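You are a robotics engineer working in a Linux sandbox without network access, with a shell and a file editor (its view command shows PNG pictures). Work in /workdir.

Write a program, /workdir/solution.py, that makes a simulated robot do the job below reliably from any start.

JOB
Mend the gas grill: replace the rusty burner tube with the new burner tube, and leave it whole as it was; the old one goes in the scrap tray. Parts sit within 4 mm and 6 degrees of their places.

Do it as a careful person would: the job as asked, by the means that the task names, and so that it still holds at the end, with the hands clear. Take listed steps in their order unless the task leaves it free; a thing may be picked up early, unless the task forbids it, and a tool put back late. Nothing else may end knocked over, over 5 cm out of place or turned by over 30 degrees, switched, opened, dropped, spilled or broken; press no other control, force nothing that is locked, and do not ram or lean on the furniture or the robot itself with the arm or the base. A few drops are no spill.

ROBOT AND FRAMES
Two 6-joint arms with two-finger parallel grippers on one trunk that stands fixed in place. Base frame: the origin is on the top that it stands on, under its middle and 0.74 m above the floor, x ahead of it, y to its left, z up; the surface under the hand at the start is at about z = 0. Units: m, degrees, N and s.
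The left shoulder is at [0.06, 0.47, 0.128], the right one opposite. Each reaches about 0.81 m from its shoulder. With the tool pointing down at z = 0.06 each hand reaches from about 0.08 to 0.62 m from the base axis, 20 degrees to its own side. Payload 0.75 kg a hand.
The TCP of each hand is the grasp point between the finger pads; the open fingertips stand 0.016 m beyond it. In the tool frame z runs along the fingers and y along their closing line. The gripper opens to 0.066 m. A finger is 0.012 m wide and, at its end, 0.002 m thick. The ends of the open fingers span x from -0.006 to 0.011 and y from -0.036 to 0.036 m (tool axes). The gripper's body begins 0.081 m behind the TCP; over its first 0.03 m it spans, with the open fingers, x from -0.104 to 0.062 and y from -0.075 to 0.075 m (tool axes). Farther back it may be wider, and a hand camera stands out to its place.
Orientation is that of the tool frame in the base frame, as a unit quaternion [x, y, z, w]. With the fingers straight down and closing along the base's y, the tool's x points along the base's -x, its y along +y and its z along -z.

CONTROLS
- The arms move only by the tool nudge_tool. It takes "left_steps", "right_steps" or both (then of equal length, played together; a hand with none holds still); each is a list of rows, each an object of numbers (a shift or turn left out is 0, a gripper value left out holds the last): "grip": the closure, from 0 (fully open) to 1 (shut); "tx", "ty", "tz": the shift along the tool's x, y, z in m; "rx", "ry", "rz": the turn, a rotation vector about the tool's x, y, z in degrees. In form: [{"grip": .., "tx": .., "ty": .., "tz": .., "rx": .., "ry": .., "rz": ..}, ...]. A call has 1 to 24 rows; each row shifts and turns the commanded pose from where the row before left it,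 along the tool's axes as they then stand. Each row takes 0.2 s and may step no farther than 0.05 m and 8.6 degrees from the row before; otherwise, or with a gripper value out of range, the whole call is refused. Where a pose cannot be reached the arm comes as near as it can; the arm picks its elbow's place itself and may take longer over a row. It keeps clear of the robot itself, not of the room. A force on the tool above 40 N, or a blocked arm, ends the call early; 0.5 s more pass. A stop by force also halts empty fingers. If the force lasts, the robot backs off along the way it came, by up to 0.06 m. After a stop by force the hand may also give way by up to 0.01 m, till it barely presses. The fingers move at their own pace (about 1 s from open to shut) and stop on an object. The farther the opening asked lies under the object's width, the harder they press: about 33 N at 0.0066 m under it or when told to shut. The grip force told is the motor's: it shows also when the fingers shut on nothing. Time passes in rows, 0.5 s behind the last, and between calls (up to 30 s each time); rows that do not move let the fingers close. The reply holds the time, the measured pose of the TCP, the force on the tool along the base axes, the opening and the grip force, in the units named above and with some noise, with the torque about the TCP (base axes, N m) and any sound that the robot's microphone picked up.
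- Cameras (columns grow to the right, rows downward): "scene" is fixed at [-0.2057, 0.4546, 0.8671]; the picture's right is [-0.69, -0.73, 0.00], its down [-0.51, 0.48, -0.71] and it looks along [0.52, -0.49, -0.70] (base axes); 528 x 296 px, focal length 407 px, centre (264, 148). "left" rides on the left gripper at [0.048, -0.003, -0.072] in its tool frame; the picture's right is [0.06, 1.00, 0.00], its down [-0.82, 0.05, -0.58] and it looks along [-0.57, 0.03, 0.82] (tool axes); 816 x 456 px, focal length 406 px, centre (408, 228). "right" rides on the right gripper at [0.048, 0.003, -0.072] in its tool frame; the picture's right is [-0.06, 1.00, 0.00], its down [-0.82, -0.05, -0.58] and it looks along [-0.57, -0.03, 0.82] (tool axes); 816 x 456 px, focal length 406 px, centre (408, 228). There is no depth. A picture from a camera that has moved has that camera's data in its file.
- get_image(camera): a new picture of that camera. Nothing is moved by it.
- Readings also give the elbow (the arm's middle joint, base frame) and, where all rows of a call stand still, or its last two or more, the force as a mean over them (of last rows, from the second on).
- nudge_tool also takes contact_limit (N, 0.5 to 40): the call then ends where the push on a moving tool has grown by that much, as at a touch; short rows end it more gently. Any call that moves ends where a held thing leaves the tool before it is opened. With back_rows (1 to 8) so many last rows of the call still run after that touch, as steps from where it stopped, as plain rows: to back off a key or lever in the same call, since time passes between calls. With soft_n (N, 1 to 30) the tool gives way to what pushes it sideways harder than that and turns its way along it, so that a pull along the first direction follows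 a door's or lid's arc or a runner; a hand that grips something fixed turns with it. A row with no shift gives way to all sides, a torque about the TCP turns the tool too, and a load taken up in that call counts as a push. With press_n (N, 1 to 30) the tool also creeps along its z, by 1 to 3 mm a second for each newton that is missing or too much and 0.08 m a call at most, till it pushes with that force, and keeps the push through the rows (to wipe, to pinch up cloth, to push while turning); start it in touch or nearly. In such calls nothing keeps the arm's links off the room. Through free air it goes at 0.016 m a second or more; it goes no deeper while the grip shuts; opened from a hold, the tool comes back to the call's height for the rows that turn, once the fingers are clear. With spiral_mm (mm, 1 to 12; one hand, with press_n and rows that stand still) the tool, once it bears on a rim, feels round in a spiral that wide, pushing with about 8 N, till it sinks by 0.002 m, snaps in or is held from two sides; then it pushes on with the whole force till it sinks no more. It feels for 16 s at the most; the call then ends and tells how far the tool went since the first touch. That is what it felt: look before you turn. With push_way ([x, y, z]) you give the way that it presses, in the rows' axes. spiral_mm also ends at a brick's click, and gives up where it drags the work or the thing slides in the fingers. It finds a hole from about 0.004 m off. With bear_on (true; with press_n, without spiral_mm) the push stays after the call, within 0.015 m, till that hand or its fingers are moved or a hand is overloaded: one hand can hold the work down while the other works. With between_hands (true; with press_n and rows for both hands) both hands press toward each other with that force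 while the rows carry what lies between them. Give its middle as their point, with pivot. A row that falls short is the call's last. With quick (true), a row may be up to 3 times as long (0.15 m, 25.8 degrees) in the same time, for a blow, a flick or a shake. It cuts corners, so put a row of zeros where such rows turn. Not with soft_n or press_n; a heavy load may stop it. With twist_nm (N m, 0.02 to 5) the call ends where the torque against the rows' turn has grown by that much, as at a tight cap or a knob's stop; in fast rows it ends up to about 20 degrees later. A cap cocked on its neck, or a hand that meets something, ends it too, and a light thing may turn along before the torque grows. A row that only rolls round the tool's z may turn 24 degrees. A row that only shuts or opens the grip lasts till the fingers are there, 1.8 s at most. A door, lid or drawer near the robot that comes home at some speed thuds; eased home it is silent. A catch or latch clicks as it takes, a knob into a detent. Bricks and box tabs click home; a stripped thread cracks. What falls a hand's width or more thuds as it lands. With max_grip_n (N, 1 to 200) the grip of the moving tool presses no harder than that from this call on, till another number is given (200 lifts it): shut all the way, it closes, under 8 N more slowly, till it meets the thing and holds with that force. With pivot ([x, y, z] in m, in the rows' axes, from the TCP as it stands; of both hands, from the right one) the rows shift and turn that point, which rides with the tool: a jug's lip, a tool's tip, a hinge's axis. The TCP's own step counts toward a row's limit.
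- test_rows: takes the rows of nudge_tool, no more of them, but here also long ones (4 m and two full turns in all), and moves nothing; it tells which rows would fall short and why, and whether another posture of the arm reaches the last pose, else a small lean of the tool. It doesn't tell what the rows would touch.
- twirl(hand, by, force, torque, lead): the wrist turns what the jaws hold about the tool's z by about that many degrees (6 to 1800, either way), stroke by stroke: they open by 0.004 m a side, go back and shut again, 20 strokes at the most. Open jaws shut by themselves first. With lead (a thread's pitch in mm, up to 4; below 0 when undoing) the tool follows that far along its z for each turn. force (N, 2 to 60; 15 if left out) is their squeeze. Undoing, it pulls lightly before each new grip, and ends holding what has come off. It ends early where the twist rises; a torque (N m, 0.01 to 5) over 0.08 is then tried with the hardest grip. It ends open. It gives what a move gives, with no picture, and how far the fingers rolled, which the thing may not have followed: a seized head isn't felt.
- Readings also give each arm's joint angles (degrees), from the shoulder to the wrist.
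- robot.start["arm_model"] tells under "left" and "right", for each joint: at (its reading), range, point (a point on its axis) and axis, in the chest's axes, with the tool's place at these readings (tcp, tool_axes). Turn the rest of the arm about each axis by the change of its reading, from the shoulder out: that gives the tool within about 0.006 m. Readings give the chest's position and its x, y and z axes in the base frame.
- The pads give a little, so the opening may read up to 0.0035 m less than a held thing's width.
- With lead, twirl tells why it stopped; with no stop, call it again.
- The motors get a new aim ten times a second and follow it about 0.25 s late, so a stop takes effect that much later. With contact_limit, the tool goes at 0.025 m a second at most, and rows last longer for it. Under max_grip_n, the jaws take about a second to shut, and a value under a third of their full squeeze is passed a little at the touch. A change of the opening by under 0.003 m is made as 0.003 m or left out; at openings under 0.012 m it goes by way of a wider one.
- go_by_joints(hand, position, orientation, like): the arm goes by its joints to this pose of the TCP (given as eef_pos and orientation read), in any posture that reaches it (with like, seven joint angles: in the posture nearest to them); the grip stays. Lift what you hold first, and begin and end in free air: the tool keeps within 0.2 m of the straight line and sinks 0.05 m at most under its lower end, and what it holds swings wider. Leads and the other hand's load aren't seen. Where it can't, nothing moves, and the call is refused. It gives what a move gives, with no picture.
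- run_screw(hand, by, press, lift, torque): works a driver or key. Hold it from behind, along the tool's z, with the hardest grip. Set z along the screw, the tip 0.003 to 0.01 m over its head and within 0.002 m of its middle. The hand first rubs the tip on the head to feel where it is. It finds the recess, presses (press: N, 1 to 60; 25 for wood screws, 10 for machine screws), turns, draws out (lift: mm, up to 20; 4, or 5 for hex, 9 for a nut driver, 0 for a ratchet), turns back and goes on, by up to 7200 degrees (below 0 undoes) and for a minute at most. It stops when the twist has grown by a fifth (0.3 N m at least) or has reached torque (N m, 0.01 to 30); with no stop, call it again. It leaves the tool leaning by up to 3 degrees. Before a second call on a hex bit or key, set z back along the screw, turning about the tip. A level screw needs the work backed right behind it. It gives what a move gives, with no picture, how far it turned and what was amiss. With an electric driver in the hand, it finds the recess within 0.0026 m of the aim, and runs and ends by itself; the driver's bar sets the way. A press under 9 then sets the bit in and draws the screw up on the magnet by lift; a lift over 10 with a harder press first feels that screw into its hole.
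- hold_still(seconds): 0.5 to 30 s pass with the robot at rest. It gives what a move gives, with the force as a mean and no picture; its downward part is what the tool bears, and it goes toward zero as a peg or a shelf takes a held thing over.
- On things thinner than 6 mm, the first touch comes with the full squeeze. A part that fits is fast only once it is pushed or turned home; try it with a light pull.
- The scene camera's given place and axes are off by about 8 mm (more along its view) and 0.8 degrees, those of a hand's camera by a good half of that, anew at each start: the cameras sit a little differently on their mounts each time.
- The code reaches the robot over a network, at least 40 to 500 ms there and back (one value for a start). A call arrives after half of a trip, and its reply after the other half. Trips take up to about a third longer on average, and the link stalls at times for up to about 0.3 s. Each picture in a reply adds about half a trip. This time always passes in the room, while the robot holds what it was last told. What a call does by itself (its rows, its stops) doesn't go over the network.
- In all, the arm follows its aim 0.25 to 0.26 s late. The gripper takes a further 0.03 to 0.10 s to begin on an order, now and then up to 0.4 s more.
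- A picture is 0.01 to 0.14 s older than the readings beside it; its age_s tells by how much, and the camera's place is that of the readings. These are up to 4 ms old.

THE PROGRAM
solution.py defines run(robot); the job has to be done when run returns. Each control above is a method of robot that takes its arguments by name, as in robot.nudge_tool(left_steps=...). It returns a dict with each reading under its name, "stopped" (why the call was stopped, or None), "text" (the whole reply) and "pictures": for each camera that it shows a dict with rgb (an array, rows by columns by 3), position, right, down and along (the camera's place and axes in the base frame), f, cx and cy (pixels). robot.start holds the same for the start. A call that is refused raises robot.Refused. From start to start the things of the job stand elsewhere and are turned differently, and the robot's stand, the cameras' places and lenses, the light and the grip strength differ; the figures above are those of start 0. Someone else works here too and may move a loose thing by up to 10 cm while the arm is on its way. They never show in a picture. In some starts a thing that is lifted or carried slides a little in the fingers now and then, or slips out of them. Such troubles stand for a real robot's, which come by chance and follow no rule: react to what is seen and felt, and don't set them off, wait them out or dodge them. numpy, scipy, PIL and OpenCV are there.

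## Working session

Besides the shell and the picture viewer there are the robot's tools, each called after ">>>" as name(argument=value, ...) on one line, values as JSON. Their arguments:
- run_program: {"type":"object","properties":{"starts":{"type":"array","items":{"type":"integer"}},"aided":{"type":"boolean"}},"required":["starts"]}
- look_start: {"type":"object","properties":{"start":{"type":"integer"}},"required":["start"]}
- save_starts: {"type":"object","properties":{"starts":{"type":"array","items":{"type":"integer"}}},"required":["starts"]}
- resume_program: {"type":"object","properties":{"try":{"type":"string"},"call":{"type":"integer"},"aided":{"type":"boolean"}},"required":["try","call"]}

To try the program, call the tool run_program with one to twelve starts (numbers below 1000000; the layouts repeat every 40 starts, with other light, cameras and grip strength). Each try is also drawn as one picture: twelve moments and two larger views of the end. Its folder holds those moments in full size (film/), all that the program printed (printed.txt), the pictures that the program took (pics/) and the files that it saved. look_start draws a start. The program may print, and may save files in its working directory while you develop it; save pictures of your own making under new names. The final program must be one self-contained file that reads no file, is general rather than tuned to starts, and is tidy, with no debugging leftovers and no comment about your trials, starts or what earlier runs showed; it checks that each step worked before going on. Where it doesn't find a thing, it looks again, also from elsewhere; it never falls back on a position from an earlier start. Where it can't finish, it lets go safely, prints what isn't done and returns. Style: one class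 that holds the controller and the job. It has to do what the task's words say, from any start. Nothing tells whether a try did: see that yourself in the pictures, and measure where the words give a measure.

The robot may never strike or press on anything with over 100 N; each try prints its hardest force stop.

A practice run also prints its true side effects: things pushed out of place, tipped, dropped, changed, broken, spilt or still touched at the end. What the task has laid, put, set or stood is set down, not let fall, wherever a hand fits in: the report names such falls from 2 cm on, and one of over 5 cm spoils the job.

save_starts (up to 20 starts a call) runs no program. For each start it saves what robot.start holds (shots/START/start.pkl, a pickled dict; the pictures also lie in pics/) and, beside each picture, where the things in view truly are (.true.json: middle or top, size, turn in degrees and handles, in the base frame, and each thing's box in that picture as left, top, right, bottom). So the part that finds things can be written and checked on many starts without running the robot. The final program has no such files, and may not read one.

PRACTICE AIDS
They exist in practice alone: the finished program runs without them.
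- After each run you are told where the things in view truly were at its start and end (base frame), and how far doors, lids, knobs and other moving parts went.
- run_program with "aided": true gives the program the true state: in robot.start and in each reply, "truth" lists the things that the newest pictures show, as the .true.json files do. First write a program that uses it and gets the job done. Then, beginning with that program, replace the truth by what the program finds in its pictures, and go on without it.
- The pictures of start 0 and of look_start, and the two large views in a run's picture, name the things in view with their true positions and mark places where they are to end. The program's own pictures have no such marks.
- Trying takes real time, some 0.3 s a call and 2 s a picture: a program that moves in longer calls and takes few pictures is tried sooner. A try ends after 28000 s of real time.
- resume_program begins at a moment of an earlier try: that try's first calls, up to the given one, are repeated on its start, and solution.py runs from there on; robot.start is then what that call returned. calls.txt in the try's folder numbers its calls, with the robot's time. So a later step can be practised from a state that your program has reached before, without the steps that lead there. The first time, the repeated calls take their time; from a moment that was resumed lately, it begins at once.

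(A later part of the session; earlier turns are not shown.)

>>> run_program(starts=[149,150,151,152,153,154,155,156,157,158,159,160], aided=true)

```text
start 149: the program ran to its end; ended at 573 s after 276 calls; force stops 0; side effects: none; picture: runs/032_start149/film.png
truly, at the start (base frame, m): gas grill middle [0.354, -0.04, 0.064], turned -110.0 degrees; burner tube middle [0.404, 0.031, 0.058], turned -110.0 degrees; heat shield middle [0.4, 0.033, 0.088], turned -110.0 degrees; grill grate middle [0.4, 0.033, 0.116], turned -110.0 degrees; burner tube middle [0.371, -0.363, 0.013], turned -101.0 degrees; heat shield middle [0.342, -0.125, 0.088], turned -110.0 degrees; grill grate middle [0.342, -0.125, 0.116], turned -110.0 degrees; rusty burner tube middle [0.346, -0.126, 0.058], turned -110.0 degrees; scrap tray top [0.35, -0.485, 0.004], turned -90.0 degrees; scrap tray middle [0.35, -0.485, 0.014], turned -90.0 degrees; leaflet middle [0.64, -0.54, 0.133], turned -88.0 degrees
truly, at the end (base frame, m): gas grill middle [0.354, -0.04, 0.064], turned -110.0 degrees; burner tube middle [0.404, 0.031, 0.058], turned -110.0 degrees; heat shield middle [0.4, 0.033, 0.088], turned -110.0 degrees; grill grate middle [0.4, 0.033, 0.116], turned -110.0 degrees; burner tube middle [0.347, -0.126, 0.058], turned -110.0 degrees; heat shield middle [0.344, -0.125, 0.088], turned -110.0 degrees; grill grate middle [0.342, -0.124, 0.116], turned -110.0 degrees; rusty burner tube middle [0.351, -0.487, 0.017], turned -91.0 degrees; scrap tray top [0.35, -0.485, 0.004], turned -90.0 degrees; scrap tray middle [0.35, -0.485, 0.014], turned -90.0 degrees; leaflet middle [0.64, -0.54, 0.133], turned -88.0 degrees
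DONE calls 276 views 64 t 573.1 real 602 cpu 57 | 267:slide2

start 150: the program ran to its end; ended at 564 s after 286 calls; force stops 0; side effects: none; picture: runs/032_start150/film.png
truly, at the start (base frame, m): gas grill middle [0.38, 0.138, 0.064], turned -124.0 degrees; burner tube middle [0.445, 0.195, 0.058], turned -124.0 degrees; heat shield middle [0.442, 0.197, 0.088], turned -124.0 degrees; grill grate middle [0.442, 0.197, 0.116], turned -124.0 degrees; burner tube middle [0.181, -0.244, 0.013], turned -104.0 degrees; heat shield middle [0.348, 0.058, 0.088], turned -124.0 degrees; grill grate middle [0.348, 0.058, 0.116], turned -124.0 degrees; rusty burner tube middle [0.351, 0.056, 0.058], turned -124.0 degrees; scrap tray top [0.35, -0.385, 0.004], turned -90.0 degrees; scrap tray middle [0.35, -0.385, 0.014], turned -90.0 degrees
truly, at the end (base frame, m): gas grill middle [0.38, 0.138, 0.064], turned -124.0 degrees; grill grate middle [0.442, 0.197, 0.116], turned -124.0 degrees; burner tube middle [0.352, 0.055, 0.058], turned -124.0 degrees; heat shield middle [0.348, 0.058, 0.088], turned -123.0 degrees; grill grate middle [0.348, 0.059, 0.116], turned -124.0 degrees; rusty burner tube middle [0.346, -0.386, 0.017], turned 90.0 degrees; scrap tray top [0.35, -0.385, 0.004], turned -90.0 degrees; scrap tray middle [0.35, -0.385, 0.014], turned -90.0 degrees; leaflet middle [0.65, -0.428, 0.133], turned -86.0 degrees
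DONE calls 286 views 64 t 563.6 real 570 cpu 41 | 277:slide2

start 151: the program ran to its end; ended at 751 s after 319 calls; force stops 0; side effects: none; picture: runs/032_start151/film.png
truly, at the start (base frame, m): gas grill middle [0.361, 0.198, 0.064], turned -81.0 degrees; burner tube middle [0.37, 0.284, 0.058], turned -81.0 degrees; heat shield middle [0.366, 0.283, 0.088], turned -81.0 degrees; grill grate middle [0.366, 0.283, 0.116], turned -81.0 degrees; burner tube middle [0.3, -0.111, 0.013], turned -101.0 degrees; heat shield middle [0.391, 0.117, 0.088], turned -81.0 degrees; grill grate middle [0.391, 0.117, 0.116], turned -81.0 degrees; rusty burner tube middle [0.395, 0.118, 0.058], turned -81.0 degrees; scrap tray middle [0.25, -0.285, 0.014], turned -90.0 degrees; leaflet middle [0.565, -0.278, 0.133], turned -94.0 degrees
truly, at the end (base frame, m): gas grill middle [0.361, 0.198, 0.064], turned -81.0 degrees; burner tube middle [0.37, 0.284, 0.058], turned -81.0 degrees; heat shield middle [0.366, 0.283, 0.088], turned -81.0 degrees; grill grate middle [0.366, 0.283, 0.116], turned -81.0 degrees; burner tube middle [0.396, 0.118, 0.058], turned -81.0 degrees; heat shield middle [0.392, 0.119, 0.088], turned -81.0 degrees; grill grate middle [0.393, 0.116, 0.116], turned -81.0 degrees; rusty burner tube middle [0.243, -0.282, 0.017], turned -89.0 degrees; scrap tray top [0.25, -0.285, 0.004], turned -90.0 degrees; scrap tray middle [0.25, -0.285, 0.014], turned -90.0 degrees; leaflet middle [0.565, -0.278, 0.133], turned -94.0 degrees
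DONE calls 319 views 72 t 751.0 real 732 cpu 57 | 310:slide2

start 152: the program ran to its end; ended at 618 s after 320 calls; force stops 0; side effects: none; picture: runs/032_start152/film.png
truly, at the start (base frame, m): gas grill middle [0.348, 0.244, 0.064], turned -115.0 degrees; burner tube middle [0.404, 0.311, 0.058], turned -115.0 degrees; heat shield middle [0.4, 0.312, 0.088], turned -115.0 degrees; grill grate middle [0.4, 0.312, 0.116], turned -115.0 degrees; burner tube middle [0.195, -0.123, 0.013], turned -87.0 degrees; heat shield middle [0.33, 0.16, 0.088], turned -115.0 degrees; grill grate middle [0.329, 0.16, 0.116], turned -115.0 degrees; rusty burner tube middle [0.333, 0.158, 0.058], turned -115.0 degrees; scrap tray top [0.3, -0.235, 0.004], turned -90.0 degrees; scrap tray middle [0.3, -0.235, 0.014], turned -90.0 degrees; leaflet middle [0.573, -0.229, 0.133], turned -91.0 degrees
truly, at the end (base frame, m): gas grill middle [0.348, 0.244, 0.064], turned -115.0 degrees; burner tube middle [0.404, 0.311, 0.058], turned -115.0 degrees; heat shield middle [0.4, 0.312, 0.088], turned -115.0 degrees; grill grate middle [0.4, 0.312, 0.116], turned -115.0 degrees; burner tube middle [0.334, 0.157, 0.058], turned -115.0 degrees; heat shield middle [0.329, 0.159, 0.088], turned -115.0 degrees; grill grate middle [0.327, 0.16, 0.116], turned -115.0 degrees; rusty burner tube middle [0.299, -0.231, 0.017], turned 90.0 degrees; scrap tray top [0.3, -0.235, 0.004], turned -90.0 degrees; scrap tray middle [0.3, -0.235, 0.014], turned -90.0 degrees; leaflet middle [0.573, -0.229, 0.133], turned -91.0 degrees
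DONE calls 320 views 74 t 617.6 real 662 cpu 67 | 168:moved rus, 311:slide1

start 153: the program ran to its end; ended at 646 s after 307 calls; force stops 0; side effects: none; picture: runs/032_start153/film.png
truly, at the start (base frame, m): gas grill middle [0.27, 0.074, 0.064], turned -99.0 degrees; burner tube middle [0.306, 0.154, 0.058], turned -99.0 degrees; heat shield middle [0.302, 0.154, 0.088], turned -99.0 degrees; grill grate middle [0.302, 0.154, 0.116], turned -99.0 degrees; burner tube middle [0.396, -0.21, 0.013], turned -88.0 degrees; heat shield middle [0.275, -0.011, 0.088], turned -99.0 degrees; grill grate middle [0.275, -0.011, 0.116], turned -99.0 degrees; rusty burner tube middle [0.279, -0.012, 0.058], turned -99.0 degrees; scrap tray top [0.316, -0.356, 0.004], turned 79.0 degrees; scrap tray middle [0.316, -0.356, 0.014], turned 79.0 degrees
truly, at the end (base frame, m): gas grill middle [0.27, 0.074, 0.064], turned -99.0 degrees; burner tube middle [0.306, 0.154, 0.058], turned -99.0 degrees; heat shield middle [0.302, 0.154, 0.088], turned -99.0 degrees; grill grate middle [0.302, 0.154, 0.116], turned -99.0 degrees; burner tube middle [0.278, -0.011, 0.058], turned -99.0 degrees; heat shield middle [0.275, -0.01, 0.088], turned -99.0 degrees; grill grate middle [0.275, -0.011, 0.116], turned -99.0 degrees; rusty burner tube middle [0.314, -0.355, 0.017], turned -101.0 degrees; scrap tray top [0.316, -0.356, 0.004], turned 79.0 degrees; scrap tray middle [0.316, -0.356, 0.014], turned 79.0 degrees; leaflet middle [0.624, -0.464, 0.133], turned -93.0 degrees
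DONE calls 307 views 67 t 645.5 real 723 cpu 83 | 221:drag hea, 298:slide1

start 154: the program ran to its end; ended at 814 s after 395 calls; force stops 0; side effects: none; picture: runs/032_start154/film.png
truly, at the start (base frame, m): gas grill middle [0.359, 0.226, 0.064], turned -120.0 degrees; burner tube middle [0.421, 0.288, 0.058], turned -120.0 degrees; heat shield middle [0.417, 0.29, 0.088], turned -120.0 degrees; grill grate middle [0.417, 0.29, 0.116], turned -120.0 degrees; burner tube middle [0.195, -0.079, 0.013], turned 99.0 degrees; heat shield middle [0.333, 0.145, 0.088], turned -120.0 degrees; grill grate middle [0.333, 0.145, 0.116], turned -120.0 degrees; rusty burner tube middle [0.336, 0.143, 0.058], turned -120.0 degrees; scrap tray top [0.27, -0.255, 0.004], turned 73.0 degrees; scrap tray middle [0.27, -0.255, 0.014], turned 73.0 degrees; leaflet middle [0.618, -0.317, 0.133], turned -87.0 degrees
truly, at the end (base frame, m): gas grill middle [0.359, 0.226, 0.064], turned -120.0 degrees; burner tube middle [0.421, 0.288, 0.058], turned -120.0 degrees; heat shield middle [0.417, 0.29, 0.088], turned -120.0 degrees; grill grate middle [0.417, 0.29, 0.116], turned -120.0 degrees; burner tube middle [0.337, 0.141, 0.058], turned -120.0 degrees; heat shield middle [0.335, 0.143, 0.088], turned -120.0 degrees; grill grate middle [0.334, 0.145, 0.116], turned -120.0 degrees; rusty burner tube middle [0.272, -0.252, 0.017], turned -108.0 degrees; scrap tray top [0.27, -0.255, 0.004], turned 73.0 degrees; scrap tray middle [0.27, -0.255, 0.014], turned 73.0 degrees; leaflet middle [0.618, -0.317, 0.133], turned -87.0 degrees
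DONE calls 395 views 89 t 813.8 real 840 cpu 74 | !105:stopped in row 14 (left , !266:stopped in row 12 (left , 332:retreat gra, 386:slide2

start 155: the program ran to its end; ended at 537 s after 275 calls; force stops 0; side effects: none; picture: runs/032_start155/film.png
truly, at the start (base frame, m): gas grill middle [0.299, 0.097, 0.064], turned -132.0 degrees; burner tube middle [0.371, 0.145, 0.058], turned -132.0 degrees; heat shield middle [0.368, 0.148, 0.088], turned -132.0 degrees; grill grate middle [0.368, 0.148, 0.116], turned -132.0 degrees; burner tube middle [0.299, -0.298, 0.013], turned -89.0 degrees; heat shield middle [0.257, 0.023, 0.088], turned -132.0 degrees; grill grate middle [0.257, 0.023, 0.116], turned -132.0 degrees; rusty burner tube middle [0.26, 0.02, 0.058], turned -132.0 degrees; scrap tray top [0.35, -0.485, 0.004], turned -90.0 degrees; scrap tray middle [0.35, -0.485, 0.014], turned -90.0 degrees; leaflet middle [0.674, -0.472, 0.133], turned -99.0 degrees
truly, at the end (base frame, m): gas grill middle [0.299, 0.097, 0.064], turned -132.0 degrees; burner tube middle [0.371, 0.145, 0.058], turned -132.0 degrees; heat shield middle [0.368, 0.148, 0.088], turned -132.0 degrees; grill grate middle [0.368, 0.148, 0.116], turned -132.0 degrees; burner tube middle [0.26, 0.021, 0.058], turned -132.0 degrees; heat shield middle [0.256, 0.023, 0.088], turned -132.0 degrees; grill grate middle [0.257, 0.021, 0.116], turned -132.0 degrees; rusty burner tube middle [0.354, -0.481, 0.017], turned 91.0 degrees; scrap tray top [0.35, -0.485, 0.004], turned -90.0 degrees; scrap tray middle [0.35, -0.485, 0.014], turned -90.0 degrees; leaflet middle [0.674, -0.472, 0.133], turned -99.0 degrees
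DONE calls 275 views 63 t 537.1 real 558 cpu 42 | 266:slide1

start 156: the program ran to its end; ended at 905 s after 385 calls; force stops 0; side effects: none; picture: runs/032_start156/film.png
truly, at the start (base frame, m): gas grill middle [0.303, 0.017, 0.064], turned -135.0 degrees; burner tube middle [0.378, 0.061, 0.058], turned -135.0 degrees; heat shield middle [0.375, 0.064, 0.088], turned -135.0 degrees; grill grate middle [0.375, 0.064, 0.116], turned -135.0 degrees; burner tube middle [0.338, -0.34, 0.013], turned -88.0 degrees; heat shield middle [0.257, -0.055, 0.088], turned -135.0 degrees; grill grate middle [0.257, -0.055, 0.116], turned -135.0 degrees; scrap tray top [0.35, -0.435, 0.004], turned -90.0 degrees; scrap tray middle [0.35, -0.435, 0.014], turned -90.0 degrees
truly, at the end (base frame, m): gas grill middle [0.303, 0.017, 0.064], turned -135.0 degrees; burner tube middle [0.378, 0.061, 0.058], turned -135.0 degrees; heat shield middle [0.375, 0.064, 0.088], turned -135.0 degrees; grill grate middle [0.378, 0.064, 0.116], turned -135.0 degrees; burner tube middle [0.26, -0.058, 0.058], turned -135.0 degrees; heat shield middle [0.256, -0.055, 0.088], turned -134.0 degrees; grill grate middle [0.257, -0.054, 0.116], turned -134.0 degrees; rusty burner tube middle [0.348, -0.435, 0.017], turned 89.0 degrees; scrap tray top [0.35, -0.435, 0.004], turned -90.0 degrees; scrap tray middle [0.35, -0.435, 0.014], turned -90.0 degrees; leaflet middle [0.645, -0.523, 0.133], turned -89.0 degrees
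DONE calls 385 views 82 t 904.8 real 886 cpu 80 | !85:stopped in row 8 (left h, !254:stopped in row 13 (left , 299:blind gra, 299:slide2, 299:noseat gra, 299:retreat gra, !301:stopped in row 14 (left , !303:left hand out of reach, , 376:slide5

start 157: the program ran to its end; ended at 649 s after 333 calls; force stops 0; side effects: none; picture: runs/032_start157/film.png
truly, at the start (base frame, m): gas grill middle [0.3, 0.066, 0.064], turned -117.0 degrees; burner tube middle [0.358, 0.13, 0.058], turned -117.0 degrees; heat shield middle [0.355, 0.132, 0.088], turned -117.0 degrees; grill grate middle [0.355, 0.132, 0.116], turned -117.0 degrees; burner tube middle [0.363, -0.226, 0.013], turned -88.0 degrees; heat shield middle [0.278, -0.017, 0.088], turned -117.0 degrees; grill grate middle [0.278, -0.017, 0.116], turned -117.0 degrees; rusty burner tube middle [0.281, -0.019, 0.058], turned -117.0 degrees; scrap tray top [0.35, -0.335, 0.004], turned -90.0 degrees; scrap tray middle [0.35, -0.335, 0.014], turned -90.0 degrees; leaflet middle [0.689, -0.341, 0.133], turned -88.0 degrees
truly, at the end (base frame, m): gas grill middle [0.3, 0.066, 0.064], turned -117.0 degrees; burner tube middle [0.358, 0.13, 0.058], turned -117.0 degrees; heat shield middle [0.355, 0.132, 0.088], turned -117.0 degrees; grill grate middle [0.355, 0.132, 0.116], turned -117.0 degrees; burner tube middle [0.281, -0.02, 0.058], turned -117.0 degrees; heat shield middle [0.276, -0.018, 0.088], turned -117.0 degrees; grill grate middle [0.278, -0.018, 0.116], turned -118.0 degrees; rusty burner tube middle [0.351, -0.33, 0.017], turned -90.0 degrees; scrap tray top [0.35, -0.335, 0.004], turned -90.0 degrees; scrap tray middle [0.35, -0.335, 0.014], turned -90.0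 degrees
DONE calls 333 views 73 t 648.5 real 716 cpu 62 | 191:retreat new, 324:slide2

start 158: the program ran to its end; ended at 804 s after 393 calls; force stops 0; side effects: none; picture: runs/032_start158/film.png
truly, at the start (base frame, m): gas grill middle [0.361, 0.085, 0.064], turned -59.0 degrees; burner tube middle [0.337, 0.169, 0.058], turned -59.0 degrees; heat shield middle [0.333, 0.167, 0.088], turned -59.0 degrees; grill grate middle [0.333, 0.167, 0.116], turned -59.0 degrees; burner tube middle [0.35, -0.248, 0.013], turned -74.0 degrees; heat shield middle [0.419, 0.022, 0.088], turned -59.0 degrees; grill grate middle [0.419, 0.022, 0.116], turned -59.0 degrees; rusty burner tube middle [0.423, 0.024, 0.058], turned -59.0 degrees; scrap tray top [0.35, -0.435, 0.004], turned -90.0 degrees; scrap tray middle [0.35, -0.435, 0.014], turned -90.0 degrees
truly, at the end (base frame, m): gas grill middle [0.361, 0.085, 0.064], turned -59.0 degrees; burner tube middle [0.337, 0.169, 0.058], turned -59.0 degrees; heat shield middle [0.333, 0.167, 0.088], turned -59.0 degrees; grill grate middle [0.333, 0.167, 0.116], turned -59.0 degrees; burner tube middle [0.423, 0.025, 0.058], turned -59.0 degrees; heat shield middle [0.419, 0.021, 0.088], turned -59.0 degrees; grill grate middle [0.42, 0.021, 0.116], turned -59.0 degrees; rusty burner tube middle [0.346, -0.435, 0.017], turned -90.0 degrees; scrap tray top [0.35, -0.435, 0.004], turned -90.0 degrees; scrap tray middle [0.35, -0.435, 0.014], turned -90.0 degrees; leaflet middle [0.68, -0.453, 0.133], turned -94.0 degrees
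DONE calls 393 views 85 t 803.8 real 808 cpu 80 | !185:stopped in row 14 (right, 223:unseen new, !318:stopped in row 13 (left , !339:stopped in row 10 (left , 384:slide2

start 159: the program ran to its end; ended at 761 s after 383 calls; force stops 0; side effects: none; picture: runs/032_start159/film.png
truly, at the start (base frame, m): gas grill middle [0.287, 0.061, 0.064], turned -59.0 degrees; burner tube middle [0.262, 0.145, 0.058], turned -59.0 degrees; heat shield middle [0.259, 0.143, 0.088], turned -59.0 degrees; grill grate middle [0.259, 0.143, 0.116], turned -59.0 degrees; burner tube middle [0.302, -0.278, 0.013], turned 86.0 degrees; heat shield middle [0.346, -0.001, 0.088], turned -59.0 degrees; grill grate middle [0.346, -0.001, 0.116], turned -59.0 degrees; rusty burner tube middle [0.349, 0.001, 0.058], turned -59.0 degrees; scrap tray top [0.331, -0.454, 0.004], turned -93.0 degrees; scrap tray middle [0.331, -0.454, 0.014], turned -93.0 degrees; leaflet middle [0.62, -0.466, 0.133], turned -93.0 degrees
truly, at the end (base frame, m): gas grill middle [0.287, 0.061, 0.064], turned -59.0 degrees; burner tube middle [0.262, 0.145, 0.058], turned -59.0 degrees; heat shield middle [0.259, 0.143, 0.088], turned -59.0 degrees; grill grate middle [0.259, 0.143, 0.116], turned -59.0 degrees; burner tube middle [0.35, 0.002, 0.058], turned -59.0 degrees; heat shield middle [0.344, -0.001, 0.088], turned -59.0 degrees; grill grate middle [0.347, -0.001, 0.116], turned -59.0 degrees; rusty burner tube middle [0.327, -0.456, 0.017], turned -94.0 degrees; scrap tray top [0.331, -0.454, 0.004], turned -93.0 degrees; scrap tray middle [0.331, -0.454, 0.014], turned -93.0 degrees; leaflet middle [0.62, -0.466, 0.133], turned -93.0 degrees
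DONE calls 383 views 79 t 761.0 real 764 cpu 61 | !164:stopped in row 6 (right , !310:stopped in row 15 (right, !332:stopped in row 16 (right, 374:slide1

start 160: the program ran to its end; ended at 573 s after 290 calls; force stops 0; side effects: none; picture: runs/032_start160/film.png
truly, at the start (base frame, m): gas grill middle [0.329, 0.112, 0.064], turned -136.0 degrees; burner tube middle [0.405, 0.155, 0.058], turned -136.0 degrees; heat shield middle [0.402, 0.158, 0.088], turned -136.0 degrees; grill grate middle [0.402, 0.158, 0.116], turned -136.0 degrees; burner tube middle [0.338, -0.185, 0.013], turned 87.0 degrees; heat shield middle [0.282, 0.04, 0.088], turned -136.0 degrees; grill grate middle [0.282, 0.04, 0.116], turned -136.0 degrees; rusty burner tube middle [0.285, 0.038, 0.058], turned -136.0 degrees; scrap tray top [0.267, -0.344, 0.004], turned -98.0 degrees; leaflet middle [0.585, -0.489, 0.133], turned -82.0 degrees; scrap tray middle [0.267, -0.344, 0.014], turned -98.0 degrees
truly, at the end (base frame, m): gas grill middle [0.329, 0.112, 0.064], turned -136.0 degrees; heat shield middle [0.402, 0.158, 0.088], turned -136.0 degrees; grill grate middle [0.402, 0.158, 0.116], turned -136.0 degrees; burner tube middle [0.285, 0.037, 0.058], turned -136.0 degrees; heat shield middle [0.281, 0.039, 0.088], turned -136.0 degrees; grill grate middle [0.283, 0.039, 0.116], turned -135.0 degrees; rusty burner tube middle [0.269, -0.343, 0.017], turned 83.0 degrees; scrap tray top [0.267, -0.344, 0.004], turned -98.0 degrees; scrap tray middle [0.267, -0.344, 0.014], turned -98.0 degrees; leaflet middle [0.585, -0.489, 0.133], turned -82.0 degrees
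DONE calls 290 views 64 t 572.6 real 593 cpu 46 | 281:slide2
```

```bash
cd /workdir; ls; wc -l src/*.py; cat dev/b.sh; ls -d runs/* 2>/dev/null | tail -5; ls | tail -30
```

```text
dev
pics
runs
shots
solution.py
src
start0
  133 src/00_head.py
  264 src/10_vision.py
  339 src/20_models.py
  239 src/25_plan.py
  266 src/30_control.py
  120 src/35_find.py
  114 src/40_choose.py
  293 src/45_job.py
    8 src/50_run.py
 1776 total
cd /workdir && cat src/*.py dev/devtail.py > solution.py && python -c "import solution" && echo built
runs/032_start156
runs/032_start157
runs/032_start158
runs/032_start159
runs/032_start160
dev
pics
runs
shots
solution.py
src
start0
```

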